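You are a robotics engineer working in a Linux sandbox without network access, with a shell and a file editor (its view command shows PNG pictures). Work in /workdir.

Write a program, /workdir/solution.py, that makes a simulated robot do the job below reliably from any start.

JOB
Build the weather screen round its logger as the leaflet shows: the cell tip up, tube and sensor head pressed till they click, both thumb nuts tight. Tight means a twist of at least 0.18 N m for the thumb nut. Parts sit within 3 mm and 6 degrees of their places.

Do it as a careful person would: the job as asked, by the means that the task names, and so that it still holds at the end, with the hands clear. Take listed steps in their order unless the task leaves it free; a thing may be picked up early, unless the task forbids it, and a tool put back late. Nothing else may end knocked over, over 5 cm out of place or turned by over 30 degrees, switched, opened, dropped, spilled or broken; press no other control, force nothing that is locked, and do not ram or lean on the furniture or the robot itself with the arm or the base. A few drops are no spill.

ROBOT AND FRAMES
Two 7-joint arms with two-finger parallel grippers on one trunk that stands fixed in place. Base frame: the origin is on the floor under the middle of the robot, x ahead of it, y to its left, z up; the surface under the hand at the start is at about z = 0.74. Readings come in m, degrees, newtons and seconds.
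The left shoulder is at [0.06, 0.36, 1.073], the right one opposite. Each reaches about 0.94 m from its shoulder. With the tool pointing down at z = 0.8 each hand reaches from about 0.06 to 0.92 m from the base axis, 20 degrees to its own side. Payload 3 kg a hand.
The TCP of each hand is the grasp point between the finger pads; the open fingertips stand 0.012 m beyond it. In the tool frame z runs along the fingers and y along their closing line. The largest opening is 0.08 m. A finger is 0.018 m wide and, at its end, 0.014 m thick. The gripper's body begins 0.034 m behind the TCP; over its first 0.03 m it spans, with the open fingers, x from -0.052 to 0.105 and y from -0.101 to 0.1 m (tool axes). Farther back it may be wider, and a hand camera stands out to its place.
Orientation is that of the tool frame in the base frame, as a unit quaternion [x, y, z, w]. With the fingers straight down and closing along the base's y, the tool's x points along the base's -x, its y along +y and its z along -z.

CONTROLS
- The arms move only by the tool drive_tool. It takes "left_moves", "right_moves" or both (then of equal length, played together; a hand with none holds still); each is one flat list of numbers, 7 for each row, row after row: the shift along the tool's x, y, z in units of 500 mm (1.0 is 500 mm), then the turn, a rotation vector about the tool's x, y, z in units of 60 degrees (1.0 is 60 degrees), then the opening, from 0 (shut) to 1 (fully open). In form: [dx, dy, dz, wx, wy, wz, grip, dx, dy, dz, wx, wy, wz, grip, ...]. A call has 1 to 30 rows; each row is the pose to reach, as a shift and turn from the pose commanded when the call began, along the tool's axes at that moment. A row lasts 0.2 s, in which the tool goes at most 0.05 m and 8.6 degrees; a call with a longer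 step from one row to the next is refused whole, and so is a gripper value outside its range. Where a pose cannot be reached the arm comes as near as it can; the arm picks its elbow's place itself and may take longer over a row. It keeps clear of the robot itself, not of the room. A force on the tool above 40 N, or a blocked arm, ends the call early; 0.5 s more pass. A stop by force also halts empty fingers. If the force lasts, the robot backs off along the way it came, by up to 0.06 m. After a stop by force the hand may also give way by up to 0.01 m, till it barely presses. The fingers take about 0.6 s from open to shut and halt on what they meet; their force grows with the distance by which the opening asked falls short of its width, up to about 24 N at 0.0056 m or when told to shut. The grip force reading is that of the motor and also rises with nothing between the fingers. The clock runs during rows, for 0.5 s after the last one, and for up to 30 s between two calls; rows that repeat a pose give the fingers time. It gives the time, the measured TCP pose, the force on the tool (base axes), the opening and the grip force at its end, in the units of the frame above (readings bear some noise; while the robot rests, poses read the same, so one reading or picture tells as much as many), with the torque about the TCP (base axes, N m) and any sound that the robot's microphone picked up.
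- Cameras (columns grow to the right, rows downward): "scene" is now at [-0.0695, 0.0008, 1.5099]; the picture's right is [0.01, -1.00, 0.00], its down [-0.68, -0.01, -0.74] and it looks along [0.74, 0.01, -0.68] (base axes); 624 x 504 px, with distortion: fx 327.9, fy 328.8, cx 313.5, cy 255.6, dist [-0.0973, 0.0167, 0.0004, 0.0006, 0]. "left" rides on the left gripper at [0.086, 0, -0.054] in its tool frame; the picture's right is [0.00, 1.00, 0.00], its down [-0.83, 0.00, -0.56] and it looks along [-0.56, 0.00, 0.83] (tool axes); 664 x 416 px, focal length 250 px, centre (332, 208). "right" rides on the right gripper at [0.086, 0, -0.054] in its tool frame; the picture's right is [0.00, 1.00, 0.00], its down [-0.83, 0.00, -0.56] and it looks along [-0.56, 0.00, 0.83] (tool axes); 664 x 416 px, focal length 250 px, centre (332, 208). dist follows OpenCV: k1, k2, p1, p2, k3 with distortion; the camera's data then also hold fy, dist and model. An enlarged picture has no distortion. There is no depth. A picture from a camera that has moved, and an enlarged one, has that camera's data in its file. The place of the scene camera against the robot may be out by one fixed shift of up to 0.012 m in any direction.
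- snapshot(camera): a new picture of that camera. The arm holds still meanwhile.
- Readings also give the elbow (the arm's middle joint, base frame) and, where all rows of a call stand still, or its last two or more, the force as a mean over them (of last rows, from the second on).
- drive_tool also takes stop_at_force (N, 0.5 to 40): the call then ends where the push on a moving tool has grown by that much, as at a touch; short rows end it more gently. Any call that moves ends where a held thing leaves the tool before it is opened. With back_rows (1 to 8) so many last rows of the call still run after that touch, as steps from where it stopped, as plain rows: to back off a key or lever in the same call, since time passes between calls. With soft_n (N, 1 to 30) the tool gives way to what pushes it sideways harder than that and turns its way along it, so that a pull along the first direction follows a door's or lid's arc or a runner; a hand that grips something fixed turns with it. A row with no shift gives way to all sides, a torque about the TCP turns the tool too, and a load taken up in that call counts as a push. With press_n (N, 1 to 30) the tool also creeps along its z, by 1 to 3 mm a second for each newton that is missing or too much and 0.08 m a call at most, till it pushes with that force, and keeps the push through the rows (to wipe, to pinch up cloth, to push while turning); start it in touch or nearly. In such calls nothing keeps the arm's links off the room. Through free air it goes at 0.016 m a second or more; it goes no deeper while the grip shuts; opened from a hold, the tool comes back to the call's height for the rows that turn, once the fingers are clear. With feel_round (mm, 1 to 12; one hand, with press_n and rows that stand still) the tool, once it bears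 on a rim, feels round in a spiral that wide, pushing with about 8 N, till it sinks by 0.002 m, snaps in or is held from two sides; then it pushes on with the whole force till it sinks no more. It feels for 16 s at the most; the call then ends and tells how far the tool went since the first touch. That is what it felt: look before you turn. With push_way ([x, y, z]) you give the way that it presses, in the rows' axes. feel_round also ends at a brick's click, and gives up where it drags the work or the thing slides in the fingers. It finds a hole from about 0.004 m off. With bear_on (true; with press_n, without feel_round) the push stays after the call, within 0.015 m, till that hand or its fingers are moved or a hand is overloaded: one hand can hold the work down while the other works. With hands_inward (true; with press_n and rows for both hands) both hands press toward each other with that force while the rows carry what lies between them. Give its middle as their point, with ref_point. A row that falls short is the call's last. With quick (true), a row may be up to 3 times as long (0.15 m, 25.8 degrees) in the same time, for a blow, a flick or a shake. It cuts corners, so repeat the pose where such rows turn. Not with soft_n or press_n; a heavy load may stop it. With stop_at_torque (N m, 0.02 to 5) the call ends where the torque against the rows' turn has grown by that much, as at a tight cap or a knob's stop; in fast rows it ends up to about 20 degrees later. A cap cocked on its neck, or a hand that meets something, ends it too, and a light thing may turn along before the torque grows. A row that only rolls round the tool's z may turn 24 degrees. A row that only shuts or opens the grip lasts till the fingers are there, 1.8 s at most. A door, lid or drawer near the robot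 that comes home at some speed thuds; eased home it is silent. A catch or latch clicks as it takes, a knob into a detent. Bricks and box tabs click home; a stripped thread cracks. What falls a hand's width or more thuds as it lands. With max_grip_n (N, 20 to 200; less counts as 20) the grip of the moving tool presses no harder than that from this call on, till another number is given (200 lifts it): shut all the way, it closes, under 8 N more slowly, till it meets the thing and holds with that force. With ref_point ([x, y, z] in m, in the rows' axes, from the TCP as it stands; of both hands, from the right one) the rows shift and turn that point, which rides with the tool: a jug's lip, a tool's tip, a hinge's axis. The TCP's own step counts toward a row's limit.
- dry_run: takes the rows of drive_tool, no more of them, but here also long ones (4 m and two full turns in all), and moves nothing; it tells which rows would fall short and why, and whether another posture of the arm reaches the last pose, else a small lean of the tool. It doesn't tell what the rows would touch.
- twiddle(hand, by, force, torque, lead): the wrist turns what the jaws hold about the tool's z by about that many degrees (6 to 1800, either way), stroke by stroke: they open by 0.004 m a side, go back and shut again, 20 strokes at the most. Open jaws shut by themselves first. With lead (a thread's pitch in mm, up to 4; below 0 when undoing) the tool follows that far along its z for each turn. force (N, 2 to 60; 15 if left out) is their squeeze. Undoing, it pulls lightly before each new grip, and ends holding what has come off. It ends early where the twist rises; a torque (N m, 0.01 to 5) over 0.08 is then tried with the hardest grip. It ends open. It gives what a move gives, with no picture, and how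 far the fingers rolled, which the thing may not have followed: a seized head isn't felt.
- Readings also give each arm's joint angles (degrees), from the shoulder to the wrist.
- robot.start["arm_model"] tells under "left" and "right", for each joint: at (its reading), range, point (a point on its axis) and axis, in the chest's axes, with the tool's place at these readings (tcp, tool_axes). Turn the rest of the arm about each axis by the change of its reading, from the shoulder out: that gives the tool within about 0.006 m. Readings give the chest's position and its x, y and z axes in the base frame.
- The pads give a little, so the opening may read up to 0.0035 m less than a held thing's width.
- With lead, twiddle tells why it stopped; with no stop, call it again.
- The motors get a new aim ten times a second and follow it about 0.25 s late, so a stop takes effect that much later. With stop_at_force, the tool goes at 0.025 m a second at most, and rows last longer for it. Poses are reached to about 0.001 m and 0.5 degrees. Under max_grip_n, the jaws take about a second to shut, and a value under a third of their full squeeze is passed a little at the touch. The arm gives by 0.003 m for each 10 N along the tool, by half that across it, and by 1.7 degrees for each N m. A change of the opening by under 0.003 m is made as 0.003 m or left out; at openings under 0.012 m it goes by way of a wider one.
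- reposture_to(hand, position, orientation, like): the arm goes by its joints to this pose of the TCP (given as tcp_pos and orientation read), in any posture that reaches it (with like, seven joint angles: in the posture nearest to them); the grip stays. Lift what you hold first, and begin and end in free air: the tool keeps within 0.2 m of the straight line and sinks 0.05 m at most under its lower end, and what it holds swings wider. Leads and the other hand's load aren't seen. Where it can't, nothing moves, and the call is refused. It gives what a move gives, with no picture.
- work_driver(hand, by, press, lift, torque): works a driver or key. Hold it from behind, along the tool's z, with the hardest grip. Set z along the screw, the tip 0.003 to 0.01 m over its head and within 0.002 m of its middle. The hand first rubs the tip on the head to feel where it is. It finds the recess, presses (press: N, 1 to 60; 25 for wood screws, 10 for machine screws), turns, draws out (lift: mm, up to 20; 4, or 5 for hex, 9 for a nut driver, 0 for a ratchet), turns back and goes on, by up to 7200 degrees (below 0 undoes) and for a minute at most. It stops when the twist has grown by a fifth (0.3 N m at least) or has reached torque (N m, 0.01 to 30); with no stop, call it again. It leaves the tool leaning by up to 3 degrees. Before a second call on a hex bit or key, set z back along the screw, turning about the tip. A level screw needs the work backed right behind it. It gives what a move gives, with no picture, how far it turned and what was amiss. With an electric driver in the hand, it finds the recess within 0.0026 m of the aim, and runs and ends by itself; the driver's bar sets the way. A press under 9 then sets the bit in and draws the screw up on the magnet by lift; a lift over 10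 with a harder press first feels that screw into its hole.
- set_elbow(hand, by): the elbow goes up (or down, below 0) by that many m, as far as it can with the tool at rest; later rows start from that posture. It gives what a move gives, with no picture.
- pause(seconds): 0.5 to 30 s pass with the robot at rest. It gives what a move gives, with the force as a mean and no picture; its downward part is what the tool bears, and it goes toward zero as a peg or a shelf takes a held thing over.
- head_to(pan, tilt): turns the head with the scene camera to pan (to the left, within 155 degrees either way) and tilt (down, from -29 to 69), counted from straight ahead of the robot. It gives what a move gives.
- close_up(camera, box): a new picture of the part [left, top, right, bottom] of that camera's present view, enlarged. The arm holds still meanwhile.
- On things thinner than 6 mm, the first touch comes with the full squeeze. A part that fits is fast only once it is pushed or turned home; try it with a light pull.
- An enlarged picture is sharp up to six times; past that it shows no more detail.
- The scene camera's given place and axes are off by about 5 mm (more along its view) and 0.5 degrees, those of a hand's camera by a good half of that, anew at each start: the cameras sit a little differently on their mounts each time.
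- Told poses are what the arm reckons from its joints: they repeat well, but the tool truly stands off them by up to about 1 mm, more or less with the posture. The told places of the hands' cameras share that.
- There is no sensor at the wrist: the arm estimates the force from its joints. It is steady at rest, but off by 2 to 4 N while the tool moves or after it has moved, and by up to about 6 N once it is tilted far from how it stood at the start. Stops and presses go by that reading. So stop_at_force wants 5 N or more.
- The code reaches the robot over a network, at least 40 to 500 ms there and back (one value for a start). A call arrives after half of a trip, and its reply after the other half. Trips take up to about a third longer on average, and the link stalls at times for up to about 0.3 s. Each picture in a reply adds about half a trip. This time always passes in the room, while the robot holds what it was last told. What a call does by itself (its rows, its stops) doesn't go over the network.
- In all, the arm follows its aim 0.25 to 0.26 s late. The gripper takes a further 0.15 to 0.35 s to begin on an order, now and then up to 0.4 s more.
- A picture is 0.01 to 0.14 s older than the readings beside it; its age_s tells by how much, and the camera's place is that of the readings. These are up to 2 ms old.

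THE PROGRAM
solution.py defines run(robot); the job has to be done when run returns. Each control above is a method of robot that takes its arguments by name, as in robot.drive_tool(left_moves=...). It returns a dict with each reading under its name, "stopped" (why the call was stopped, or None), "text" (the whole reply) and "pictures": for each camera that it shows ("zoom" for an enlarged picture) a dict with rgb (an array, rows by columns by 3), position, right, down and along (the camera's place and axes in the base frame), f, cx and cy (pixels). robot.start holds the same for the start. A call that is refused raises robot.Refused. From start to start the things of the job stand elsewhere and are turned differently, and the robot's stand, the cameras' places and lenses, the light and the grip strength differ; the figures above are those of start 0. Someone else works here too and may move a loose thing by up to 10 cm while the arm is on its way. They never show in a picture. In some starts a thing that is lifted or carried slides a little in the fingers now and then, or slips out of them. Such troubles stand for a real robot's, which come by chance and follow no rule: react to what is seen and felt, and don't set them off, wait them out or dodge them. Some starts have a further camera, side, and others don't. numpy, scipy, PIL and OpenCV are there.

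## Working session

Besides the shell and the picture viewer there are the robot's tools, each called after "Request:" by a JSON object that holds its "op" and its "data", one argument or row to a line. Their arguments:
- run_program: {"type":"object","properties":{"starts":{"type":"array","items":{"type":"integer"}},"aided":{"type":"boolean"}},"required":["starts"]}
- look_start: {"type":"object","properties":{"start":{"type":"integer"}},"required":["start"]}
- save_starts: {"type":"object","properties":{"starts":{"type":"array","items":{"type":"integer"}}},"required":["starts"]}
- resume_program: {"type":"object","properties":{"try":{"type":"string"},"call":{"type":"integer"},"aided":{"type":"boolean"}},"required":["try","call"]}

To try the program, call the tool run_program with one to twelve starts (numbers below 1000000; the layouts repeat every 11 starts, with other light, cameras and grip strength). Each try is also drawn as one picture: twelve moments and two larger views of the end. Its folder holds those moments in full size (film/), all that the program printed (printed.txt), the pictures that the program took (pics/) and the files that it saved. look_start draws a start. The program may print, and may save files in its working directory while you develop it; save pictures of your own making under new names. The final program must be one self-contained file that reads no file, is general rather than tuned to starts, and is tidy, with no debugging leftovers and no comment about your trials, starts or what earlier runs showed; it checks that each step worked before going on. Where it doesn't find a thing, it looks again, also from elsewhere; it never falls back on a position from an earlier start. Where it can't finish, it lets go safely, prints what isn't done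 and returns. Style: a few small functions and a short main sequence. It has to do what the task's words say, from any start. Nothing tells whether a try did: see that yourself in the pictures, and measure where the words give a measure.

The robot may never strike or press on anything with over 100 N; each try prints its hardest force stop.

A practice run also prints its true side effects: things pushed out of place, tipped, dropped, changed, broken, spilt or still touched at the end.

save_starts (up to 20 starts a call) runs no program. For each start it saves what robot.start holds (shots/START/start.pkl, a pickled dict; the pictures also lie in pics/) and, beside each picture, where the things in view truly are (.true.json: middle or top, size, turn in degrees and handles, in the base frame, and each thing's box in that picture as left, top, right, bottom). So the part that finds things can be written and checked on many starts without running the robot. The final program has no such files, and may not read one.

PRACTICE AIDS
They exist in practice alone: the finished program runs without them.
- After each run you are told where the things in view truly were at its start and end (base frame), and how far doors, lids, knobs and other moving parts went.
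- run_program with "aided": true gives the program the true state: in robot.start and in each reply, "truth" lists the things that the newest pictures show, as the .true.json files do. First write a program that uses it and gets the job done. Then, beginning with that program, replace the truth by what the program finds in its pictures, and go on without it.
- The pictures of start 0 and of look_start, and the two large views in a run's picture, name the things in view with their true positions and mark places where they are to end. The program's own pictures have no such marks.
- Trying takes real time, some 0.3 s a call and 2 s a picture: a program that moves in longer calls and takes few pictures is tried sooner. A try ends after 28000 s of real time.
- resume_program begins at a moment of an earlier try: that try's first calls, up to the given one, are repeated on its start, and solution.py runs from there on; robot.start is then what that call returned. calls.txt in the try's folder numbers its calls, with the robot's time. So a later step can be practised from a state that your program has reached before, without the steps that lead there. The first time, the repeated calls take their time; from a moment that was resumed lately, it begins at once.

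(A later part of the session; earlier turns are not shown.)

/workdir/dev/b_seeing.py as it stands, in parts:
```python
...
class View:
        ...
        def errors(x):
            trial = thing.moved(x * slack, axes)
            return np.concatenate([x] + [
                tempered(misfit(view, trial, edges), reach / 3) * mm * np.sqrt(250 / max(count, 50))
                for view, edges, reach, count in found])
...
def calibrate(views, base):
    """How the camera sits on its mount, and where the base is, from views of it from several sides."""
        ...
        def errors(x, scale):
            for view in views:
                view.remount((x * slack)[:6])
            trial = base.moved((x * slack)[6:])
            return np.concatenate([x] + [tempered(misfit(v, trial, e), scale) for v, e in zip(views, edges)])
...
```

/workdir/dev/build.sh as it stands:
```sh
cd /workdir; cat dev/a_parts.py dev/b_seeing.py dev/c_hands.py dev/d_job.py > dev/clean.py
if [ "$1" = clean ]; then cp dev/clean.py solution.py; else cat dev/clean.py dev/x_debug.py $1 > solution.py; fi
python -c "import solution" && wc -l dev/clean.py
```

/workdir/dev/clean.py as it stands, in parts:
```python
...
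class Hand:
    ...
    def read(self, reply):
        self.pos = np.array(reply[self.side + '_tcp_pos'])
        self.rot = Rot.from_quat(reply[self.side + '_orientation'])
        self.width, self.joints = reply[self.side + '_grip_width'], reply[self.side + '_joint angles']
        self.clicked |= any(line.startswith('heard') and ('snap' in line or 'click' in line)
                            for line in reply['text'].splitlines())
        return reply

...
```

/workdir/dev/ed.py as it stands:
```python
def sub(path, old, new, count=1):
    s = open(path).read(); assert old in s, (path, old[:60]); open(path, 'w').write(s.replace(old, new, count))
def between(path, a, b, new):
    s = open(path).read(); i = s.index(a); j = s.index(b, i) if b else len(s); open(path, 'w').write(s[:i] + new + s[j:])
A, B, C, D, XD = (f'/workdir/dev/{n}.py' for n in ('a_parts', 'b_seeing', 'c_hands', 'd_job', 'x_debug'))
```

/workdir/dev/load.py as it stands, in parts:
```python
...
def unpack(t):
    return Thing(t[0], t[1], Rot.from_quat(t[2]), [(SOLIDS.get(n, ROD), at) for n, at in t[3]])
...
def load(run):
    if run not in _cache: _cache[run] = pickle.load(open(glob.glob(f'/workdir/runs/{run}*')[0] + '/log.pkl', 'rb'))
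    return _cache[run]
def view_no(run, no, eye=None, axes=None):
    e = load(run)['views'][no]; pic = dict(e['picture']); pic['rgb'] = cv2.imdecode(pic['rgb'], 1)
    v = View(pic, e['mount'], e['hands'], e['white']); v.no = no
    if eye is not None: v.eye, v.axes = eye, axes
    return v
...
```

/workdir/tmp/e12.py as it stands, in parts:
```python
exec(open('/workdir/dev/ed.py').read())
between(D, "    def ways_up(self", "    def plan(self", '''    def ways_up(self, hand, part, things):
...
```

```bash
cd /workdir && grep -n "def calibrate" -A20 dev/v034/b_seeing.py; ls runs/039_start68 | head -20
```

```text
328:def calibrate(views, base):
329-    """How the camera sits on its mount, and where the base is, from views of it from several sides."""
330-    slack, x = np.array([5, 5, 5, 1, 1, 1, 20, 20, 20, 0, 0, 10]) * np.tile(np.repeat([MM, DEG], 3), 2), np.zeros(12)
331-    fits = [standing(view, base, slack=5)[0] for view in views]
332-    for reach in (3.0, 2.0, 1.5):
333-        edges = [match(view, fit, outline(view, fit), reach) for view, fit in zip(views, fits)]
334-
335-        def errors(x, loose=1):
336-            for view in views:
337-                view.remount((x * slack)[:6])
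338-            trial = base.moved((x * slack)[6:])
339-            return np.concatenate([x] + [tempered(misfit(v, trial, e), loose * reach / 3) for v, e in zip(views, edges)])
340-        x = least_squares(errors, least_squares(errors, x, args=(8,)).x).x
341-        fits = [base.moved((x * slack)[6:])] * len(views)
342-    quality = (abs(errors(x)[12:]) < 1).sum() / sum(len(outline(view, fits[0])[0]) for view in views)
343-    return (x * slack)[:6], fits[0], quality
344-
345-
calls.txt
film
film.png
log.pkl
log.txt
pics
printed.txt
solution.py
```

```bash
cd /workdir && cat > tmp/e.py <<'EOF'
exec(open('/workdir/dev/ed.py').read())
sub(B, "quality = (abs(errors(x)[12:]) < 1)", "quality = (abs(errors(x, scale)[12:]) < 1)")
EOF
python tmp/e.py; cat > tmp/t11.py <<'EOF'
exec(open('/workdir/dev/load.py').read())
run = '039_start68'; base = unpack(list(load(run)['states'].values())[0]['base'])
vs = [view_no(run, k) for k in range(1, 6)]
m, b, q = calibrate(vs, base); print(m * 1000, b.pos, q)
EOF
python tmp/t11.py; grep calibrated runs/039_start68/log.txt;  sh dev/build.sh dev/r5.py
```

```text
[ 0.4 -0.7 -0.1 -8.4 -1.3  5.3] [ 0.7 -0.   0.7] 0.6968684759916492
  26.6 calibrated right [ 0.3 -0.9 -0.1 -8.5 -1.4  5.7] base [745.5 -24.  740.8] tilt [0. 0.] yaw -98.1 [ 0.4  0.  -5.1]
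  59.4 calibrated left [ 1.4 -0.5  0.2 -1.5  0.4 -4.1] base [745.1 -24.2 740.2] tilt [0. 0.] yaw -98.2 [ 0.5  0.  -5. ]
1256 dev/clean.py
```

Request:
{"op": "run_program", "data": {
  "starts": [56,58],
  "aided": true
}}

```text
start 56: the program ran to its end; ended at 613 s after 249 calls; force stops 0; side effects: none; picture: runs/042_start56/film.png
truly, at the start (base frame, m): screen base middle [0.779, -0.007, 0.808], turned -94.0 degrees; louvre ring middle [0.675, 0.17, 0.752], turned -82.0 degrees; louvre ring middle [0.659, 0.363, 0.752], turned -94.0 degrees; louvre ring middle [0.866, 0.173, 0.752], turned -73.0 degrees; louvre ring middle [0.826, 0.351, 0.752], turned -78.0 degrees; screen roof middle [0.807, -0.199, 0.759], turned -79.0 degrees; spacer middle [0.633, -0.134, 0.757], turned -94.0 degrees; spacer middle [0.63, -0.184, 0.757], turned -94.0 degrees; spacer middle [0.626, -0.234, 0.757], turned -94.0 degrees; spacer middle [0.622, -0.284, 0.757], turned -94.0 degrees; spacer middle [0.618, -0.334, 0.757], turned -94.0 degrees; spacer middle [0.683, -0.138, 0.757], turned -94.0 degrees; spacer middle [0.679, -0.188, 0.757], turned -94.0 degrees; spacer middle [0.676, -0.238, 0.757], turned -94.0 degrees; spacer middle [0.672, -0.288, 0.757], turned -94.0 degrees; spacer middle [0.668, -0.337, 0.757], turned -94.0 degrees
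truly, at the end (base frame, m): screen base middle [0.779, -0.007, 0.808], turned -94.0 degrees; louvre ring middle [0.675, 0.169, 0.752], turned -82.0 degrees; louvre ring middle [0.661, 0.362, 0.752], turned -93.0 degrees; louvre ring middle [0.868, 0.171, 0.752], turned -73.0 degrees; louvre ring middle [0.826, 0.351, 0.752], turned -78.0 degrees; screen roof middle [0.809, -0.198, 0.759], turned -79.0 degrees; spacer middle [0.633, -0.134, 0.757], turned -94.0 degrees; spacer middle [0.63, -0.184, 0.757], turned -94.0 degrees; spacer middle [0.626, -0.234, 0.757], turned -94.0 degrees; spacer middle [0.622, -0.284, 0.757], turned -94.0 degrees; spacer middle [0.618, -0.334, 0.757], turned -94.0 degrees; spacer middle [0.683, -0.138, 0.757], turned -94.0 degrees; spacer middle [0.679, -0.188, 0.757], turned -94.0 degrees; spacer middle [0.676, -0.238, 0.757], turned -94.0 degrees; spacer middle [0.672, -0.288, 0.757], turned -94.0 degrees; spacer middle [0.668, -0.337, 0.757], turned -94.0 degrees
ok roof 0 True
ok ring 0 True
ok ring 0 True
cpu 140 []

start 58: the program ran to its end; ended at 606 s after 289 calls; force stops 0; side effects: none; picture: runs/042_start58/film.png
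truly, at the start (base frame, m): screen base middle [0.77, -0.018, 0.808], turned -96.0 degrees; louvre ring middle [0.649, 0.16, 0.752], turned -82.0 degrees; louvre ring middle [0.669, 0.332, 0.752], turned -102.0 degrees; louvre ring middle [0.839, 0.166, 0.752], turned -78.0 degrees; louvre ring middle [0.856, 0.367, 0.752], turned -94.0 degrees; screen roof middle [0.848, -0.204, 0.759], turned -90.0 degrees; spacer middle [0.643, -0.163, 0.757], turned -100.0 degrees; spacer middle [0.634, -0.212, 0.757], turned -100.0 degrees; spacer middle [0.625, -0.262, 0.757], turned -100.0 degrees; spacer middle [0.616, -0.311, 0.757], turned -100.0 degrees; spacer middle [0.607, -0.36, 0.757], turned -100.0 degrees; spacer middle [0.693, -0.172, 0.757], turned -100.0 degrees; spacer middle [0.684, -0.221, 0.757], turned -100.0 degrees; spacer middle [0.675, -0.271, 0.757], turned -100.0 degrees; spacer middle [0.666, -0.32, 0.757], turned -100.0 degrees; spacer middle [0.657, -0.369, 0.757], turned -100.0 degrees
truly, at the end (base frame, m): screen base middle [0.77, -0.018, 0.808], turned -96.0 degrees; louvre ring middle [0.649, 0.16, 0.752], turned -82.0 degrees; louvre ring middle [0.669, 0.332, 0.752], turned -102.0 degrees; louvre ring middle [0.812, 0.107, 0.759], turned -88.0 degrees; louvre ring middle [0.856, 0.367, 0.752], turned -94.0 degrees; screen roof middle [0.767, -0.059, 0.855], turned -86.0 degrees; spacer middle [0.643, -0.163, 0.757], turned -100.0 degrees; spacer middle [0.634, -0.212, 0.757], turned -100.0 degrees; spacer middle [0.625, -0.262, 0.757], turned -100.0 degrees; spacer middle [0.616, -0.311, 0.757], turned -100.0 degrees; spacer middle [0.607, -0.36, 0.757], turned -100.0 degrees; spacer middle [0.693, -0.172, 0.757], turned -100.0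 degrees; spacer middle [0.684, -0.221, 0.757], turned -100.0 degrees; spacer middle [0.675, -0.271, 0.757], turned -100.0 degrees; spacer middle [0.666, -0.32, 0.757], turned -100.0 degrees; spacer middle [0.657, -0.369, 0.757], turned -100.0 degrees
lost roof
failed ring
prep failed
cpu 154 ['SETBACK no roof was found within reach call 119', 'SETBACK the base is not where it was call 160', 'SETBACK the base is not where it was call 195', 'SETBACK the base is not where it was call 231', 'SETBACK no ring was found within reach call 281']
```

```bash
cd /workdir && sh dev/build.sh && mkdir -p dev/v042 && cp dev/[abcd]_*.py dev/v042/
```

```text
1256 dev/clean.py
```

Request:
{"op": "run_program", "data": {
  "starts": [79,80]
}}

```text
start 79: the program ran to its end; ended at 1108 s after 535 calls; force stops 0; side effects: none; picture: runs/043_start79/film.png
truly, at the start (base frame, m): screen base middle [0.745, -0.023, 0.808], turned -98.0 degrees; louvre ring middle [0.665, 0.161, 0.752], turned -89.0 degrees; louvre ring middle [0.676, 0.346, 0.752], turned -96.0 degrees; louvre ring middle [0.896, 0.171, 0.752], turned -69.0 degrees; louvre ring middle [0.854, 0.384, 0.752], turned -100.0 degrees; screen roof middle [0.85, -0.205, 0.759], turned -106.0 degrees; spacer middle [0.603, -0.189, 0.757], turned -89.0 degrees; spacer middle [0.604, -0.239, 0.757], turned -89.0 degrees; spacer middle [0.605, -0.289, 0.757], turned -89.0 degrees; spacer middle [0.606, -0.339, 0.757], turned -89.0 degrees; spacer middle [0.607, -0.389, 0.757], turned -89.0 degrees; spacer middle [0.653, -0.188, 0.757], turned -89.0 degrees; spacer middle [0.654, -0.238, 0.757], turned -89.0 degrees; spacer middle [0.655, -0.288, 0.757], turned -89.0 degrees; spacer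 middle [0.656, -0.338, 0.757], turned -89.0 degrees; spacer middle [0.657, -0.388, 0.757], turned -89.0 degrees
truly, at the end (base frame, m): screen base middle [0.745, -0.023, 0.808], turned -98.0 degrees; louvre ring middle [0.745, -0.022, 0.787], turned -98.0 degrees; louvre ring middle [0.745, -0.023, 0.824], turned -98.0 degrees; louvre ring middle [0.745, -0.023, 0.805], turned -98.0 degrees; louvre ring middle [0.745, -0.023, 0.842], turned -99.0 degrees; screen roof middle [0.745, -0.022, 0.868], turned -99.0 degrees; spacer middle [0.739, -0.065, 0.779], turned -97.0 degrees; spacer middle [0.738, -0.065, 0.797], turned -94.0 degrees; spacer middle [0.739, -0.066, 0.816], turned -82.0 degrees; spacer middle [0.739, -0.065, 0.834], turned -100.0 degrees; spacer middle [0.739, -0.065, 0.853], turned -98.0 degrees; spacer middle [0.751, 0.02, 0.779], turned -98.0 degrees; spacer middle [0.751, 0.02, 0.797], turned -97.0 degrees; spacer middle [0.751, 0.02, 0.816], turned -97.0 degrees; spacer middle [0.751, 0.019, 0.834], turned -98.0 degrees; spacer middle [0.751, 0.02, 0.853], turned -98.0 degrees
The weather screen is built.
cpu 52 []

start 80: the program ran to its end; ended at 1074 s after 486 calls; force stops 0; side effects: none; picture: runs/043_start80/film.png
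truly, at the start (base frame, m): screen base middle [0.77, -0.018, 0.808], turned -96.0 degrees; louvre ring middle [0.649, 0.16, 0.752], turned -82.0 degrees; louvre ring middle [0.669, 0.332, 0.752], turned -102.0 degrees; louvre ring middle [0.839, 0.166, 0.752], turned -78.0 degrees; louvre ring middle [0.856, 0.367, 0.752], turned -94.0 degrees; screen roof middle [0.848, -0.204, 0.759], turned -90.0 degrees; spacer middle [0.643, -0.163, 0.757], turned -100.0 degrees; spacer middle [0.634, -0.212, 0.757], turned -100.0 degrees; spacer middle [0.625, -0.262, 0.757], turned -100.0 degrees; spacer middle [0.616, -0.311, 0.757], turned -100.0 degrees; spacer middle [0.607, -0.36, 0.757], turned -100.0 degrees; spacer middle [0.693, -0.172, 0.757], turned -100.0 degrees; spacer middle [0.684, -0.221, 0.757], turned -100.0 degrees; spacer middle [0.675, -0.271, 0.757], turned -100.0 degrees; spacer middle [0.666, -0.32, 0.757], turned -100.0 degrees; spacer middle [0.657, -0.369, 0.757], turned -100.0 degrees
truly, at the end (base frame, m): screen base middle [0.769, -0.018, 0.808], turned -96.0 degrees; louvre ring middle [0.769, -0.018, 0.805], turned -96.0 degrees; louvre ring middle [0.769, -0.017, 0.824], turned -97.0 degrees; louvre ring middle [0.769, -0.018, 0.787], turned -96.0 degrees; louvre ring middle [0.769, -0.018, 0.842], turned -96.0 degrees; screen roof middle [0.77, -0.017, 0.868], turned -97.0 degrees; spacer middle [0.764, -0.06, 0.779], turned -103.0 degrees; spacer middle [0.764, -0.06, 0.797], turned -108.0 degrees; spacer middle [0.773, 0.025, 0.779], turned -103.0 degrees; spacer middle [0.774, 0.026, 0.797], turned -100.0 degrees; thumb nut middle [0.774, 0.025, 0.882], turned -153.0 degrees; thumb nut middle [0.764, -0.06, 0.882], turned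 -152.0 degrees; spacer board middle [0.65, -0.268, 0.747], turned -101.0 degrees; logger board middle [0.847, -0.42, 0.753], turned -117.0 degrees
The weather screen is built.
cpu 44 []
```

```bash
cd /workdir && cat tmp/t3.py | head -30; grep -h -E "heard|rolled|height|STEP 1[2-4]|STEP 2" runs/043_start79/log.txt | tail -45 | cut -c1-220
```

```text
exec(open('/workdir/dev/load.py').read())
import re
for d in sorted(glob.glob('/workdir/runs/03[49]_*')):
    out = []; cur = None; fits = []
    for l in open(d + '/log.txt').read().split('\n'):
        if 'STEP' in l: cur = [l.split()[2] + l.split("'")[1][:2], []]; out.append(cur)
        m = re.search(r'in_fingers q=(\S+) .*tilt \[\s*(\S+)\s+(\S+?)\s*\]', l)
        if m: fits.append([float(x) for x in m.groups()])
        if 'sight:' in l:
            q, a, b = max(fits[-2:], key=lambda f: f[0]); cur[1].append('%.0f' % (np.hypot(a, b) * np.sign(a))); fits = []
        m = re.search(r'lower (\S+) -> (\S+)', l)
        if m and cur and float(m[1]) - float(m[2]) > 2.5 and cur[0][-2:] not in ('tu', 'he'): cur[1].append('X')
    print(d[-2:], ' '.join(f"{n}:{','.join(t)}" for n, t in out if any(x == 'X' or abs(float(x)) > 2 for x in t)))
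 365.4   fit188 v[62] height_of q=0.85 ring [747.3 -22.  812. ] tilt [-0.2 -0.1] yaw -98.2
 365.4   height 0.3
 399.9   fit211 v[68] height_of q=0.82 spacer [752.8  21.  825.9] tilt [-0.  -0.3] yaw -98.2
 399.9   height -0.1
 431.7   fit234 v[74] height_of q=0.98 spacer [741.1 -64.2 825.9] tilt [-0.1 -0.1] yaw -98.2
 431.7   height -0.0
 464.7   fit248 v[78] height_of q=0.85 ring [746.8 -21.9 830.4] tilt [-0.1 -0.1] yaw -97.9
 464.7   height 0.5
 464.7 STEP 12 Step(kind='tube', x=0, mouth=52.5, leave=31, home=31) call 312 q3 [3, -6]
 496.7    #330 right [746.2 -23.8 871.5] w 18.6 F [-8.7, -4.7, 28.1] ['heard: snap']
 501.0   fit261 v[82] height_of q=0.87 tube [745.7 -20.  770.9] tilt [ 0.8 -1. ] yaw -97.9
 501.0   height -0.2
 501.0 STEP 13 Step(kind='cell', x=0, mouth=125, leave=111, home=111) call 334 q3 [-22, 11]
 527.6   fit274 v[86] height_of q=1.00 cell [746.9 -21.6 850.9] tilt [-0.3 -0.2] yaw -97.9
 527.6   height -0.1
 527.6 STEP 14 Step(kind='head', x=0, mouth=135.3, leave=117.5, home=117.5) call 353 q3 [-20, 11]
 557.3    #372 right [747.2 -23.9 875.9] w 26.2 F [-3.8, -4.1, 27.5] ['heard: snap']
 561.7   fit297 v[92] height_of q=0.94 head [746.6 -21.3 857.5] tilt [-0.6  0.9] yaw -98.0
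 561.7   height -0.0
 588.5   fit310 v[96] height_of q=0.96 spacer [753.   20.7 844. ] tilt [-0.2 -0. ] yaw -97.9
 588.5   height -0.3
 614.9   fit323 v[100] height_of q=1.00 spacer [741.1 -64.2 844.6] tilt [-0.1 -0.2] yaw -97.9
 614.9   height 0.4
 658.0   fit370 v[110] height_of q=0.83 roof [747.4 -21.8 847.5] tilt [-0.1  0. ] yaw -98.0
 658.0   height -0.8
 687.5   fit393 v[116] height_of q=0.84 nut [753.3  20.4 869.2] tilt [0.  0.2] yaw -98.0
 687.5   height 0.2
 713.6   fit406 v[120] height_of q=0.80 nut [741.  -64.5 869.2] tilt [0.1 0.1] yaw -98.0
 713.6   height 0.2
 713.6 STEP 20 Step(kind='nut', x=-43, mouth=129, leave=122.8, home=122.8) call 485 q3 [-21, 9]
 752.0    #492 left [751.2  20.2 904.2] w 38.6 F [1.7, 1.1, 1.7] ['fingers rolled: 480.0']
 786.9    #495 left [751.8  20.3 902.7] w 38.6 F [0.9, 2.9, 0.7] ['fingers rolled: 480.0']
 821.9    #498 left [752.2  20.7 901.8] w 38.5 F [-2.2, 1.9, -0.5] ['fingers rolled: 480.0']
 857.0    #501 left [751.6  20.8 899.9] w 38.5 F [0.3, 1.5, 2.1] ['fingers rolled: 480.0']
 896.2    #504 left [751.5  20.6 898.9] w 38.4 F [-0.2, 2.5, 2.8] ['fingers rolled: 254.0', 'stopped: the twist at the wrist rose to the torque asked for']
 900.9   fit417 v[129] height_of q=0.98 nut [753.3  22.1 863. ] tilt [-0.4 -0.4] yaw -98.1
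 900.9   height 0.2
 900.9 STEP 21 Step(kind='nut', x=43, mouth=129, leave=122.8, home=122.8) call 510 q3 [-14, 15]
 939.2    #516 right [739.1 -65.3 905.7] w 38.4 F [1.0, 1.4, 0.4] ['fingers rolled: 480.0']
 983.0    #519 right [739.2 -65.5 905.2] w 38.4 F [0.6, 0.0, -0.1] ['fingers rolled: 480.0']
1025.8    #522 right [739.  -65.4 904.2] w 38.3 F [1.4, -0.9, 0.2] ['fingers rolled: 480.0']
1068.0    #525 right [738.9 -65.8 901.8] w 38.3 F [1.3, 0.7, 0.4] ['fingers rolled: 480.0']
1097.3    #528 right [738.8 -65.6 901.8] w 38.0 F [1.7, -0.3, 0.4] ['fingers rolled: 242.0', 'stopped: the twist at the wrist rose to the torque asked for']
1101.5   fit428 v[138] height_of q=0.91 nut [741.4 -64.2 863.3] tilt [-0.2  0.2] yaw -98.7
1101.5   height 0.5
```

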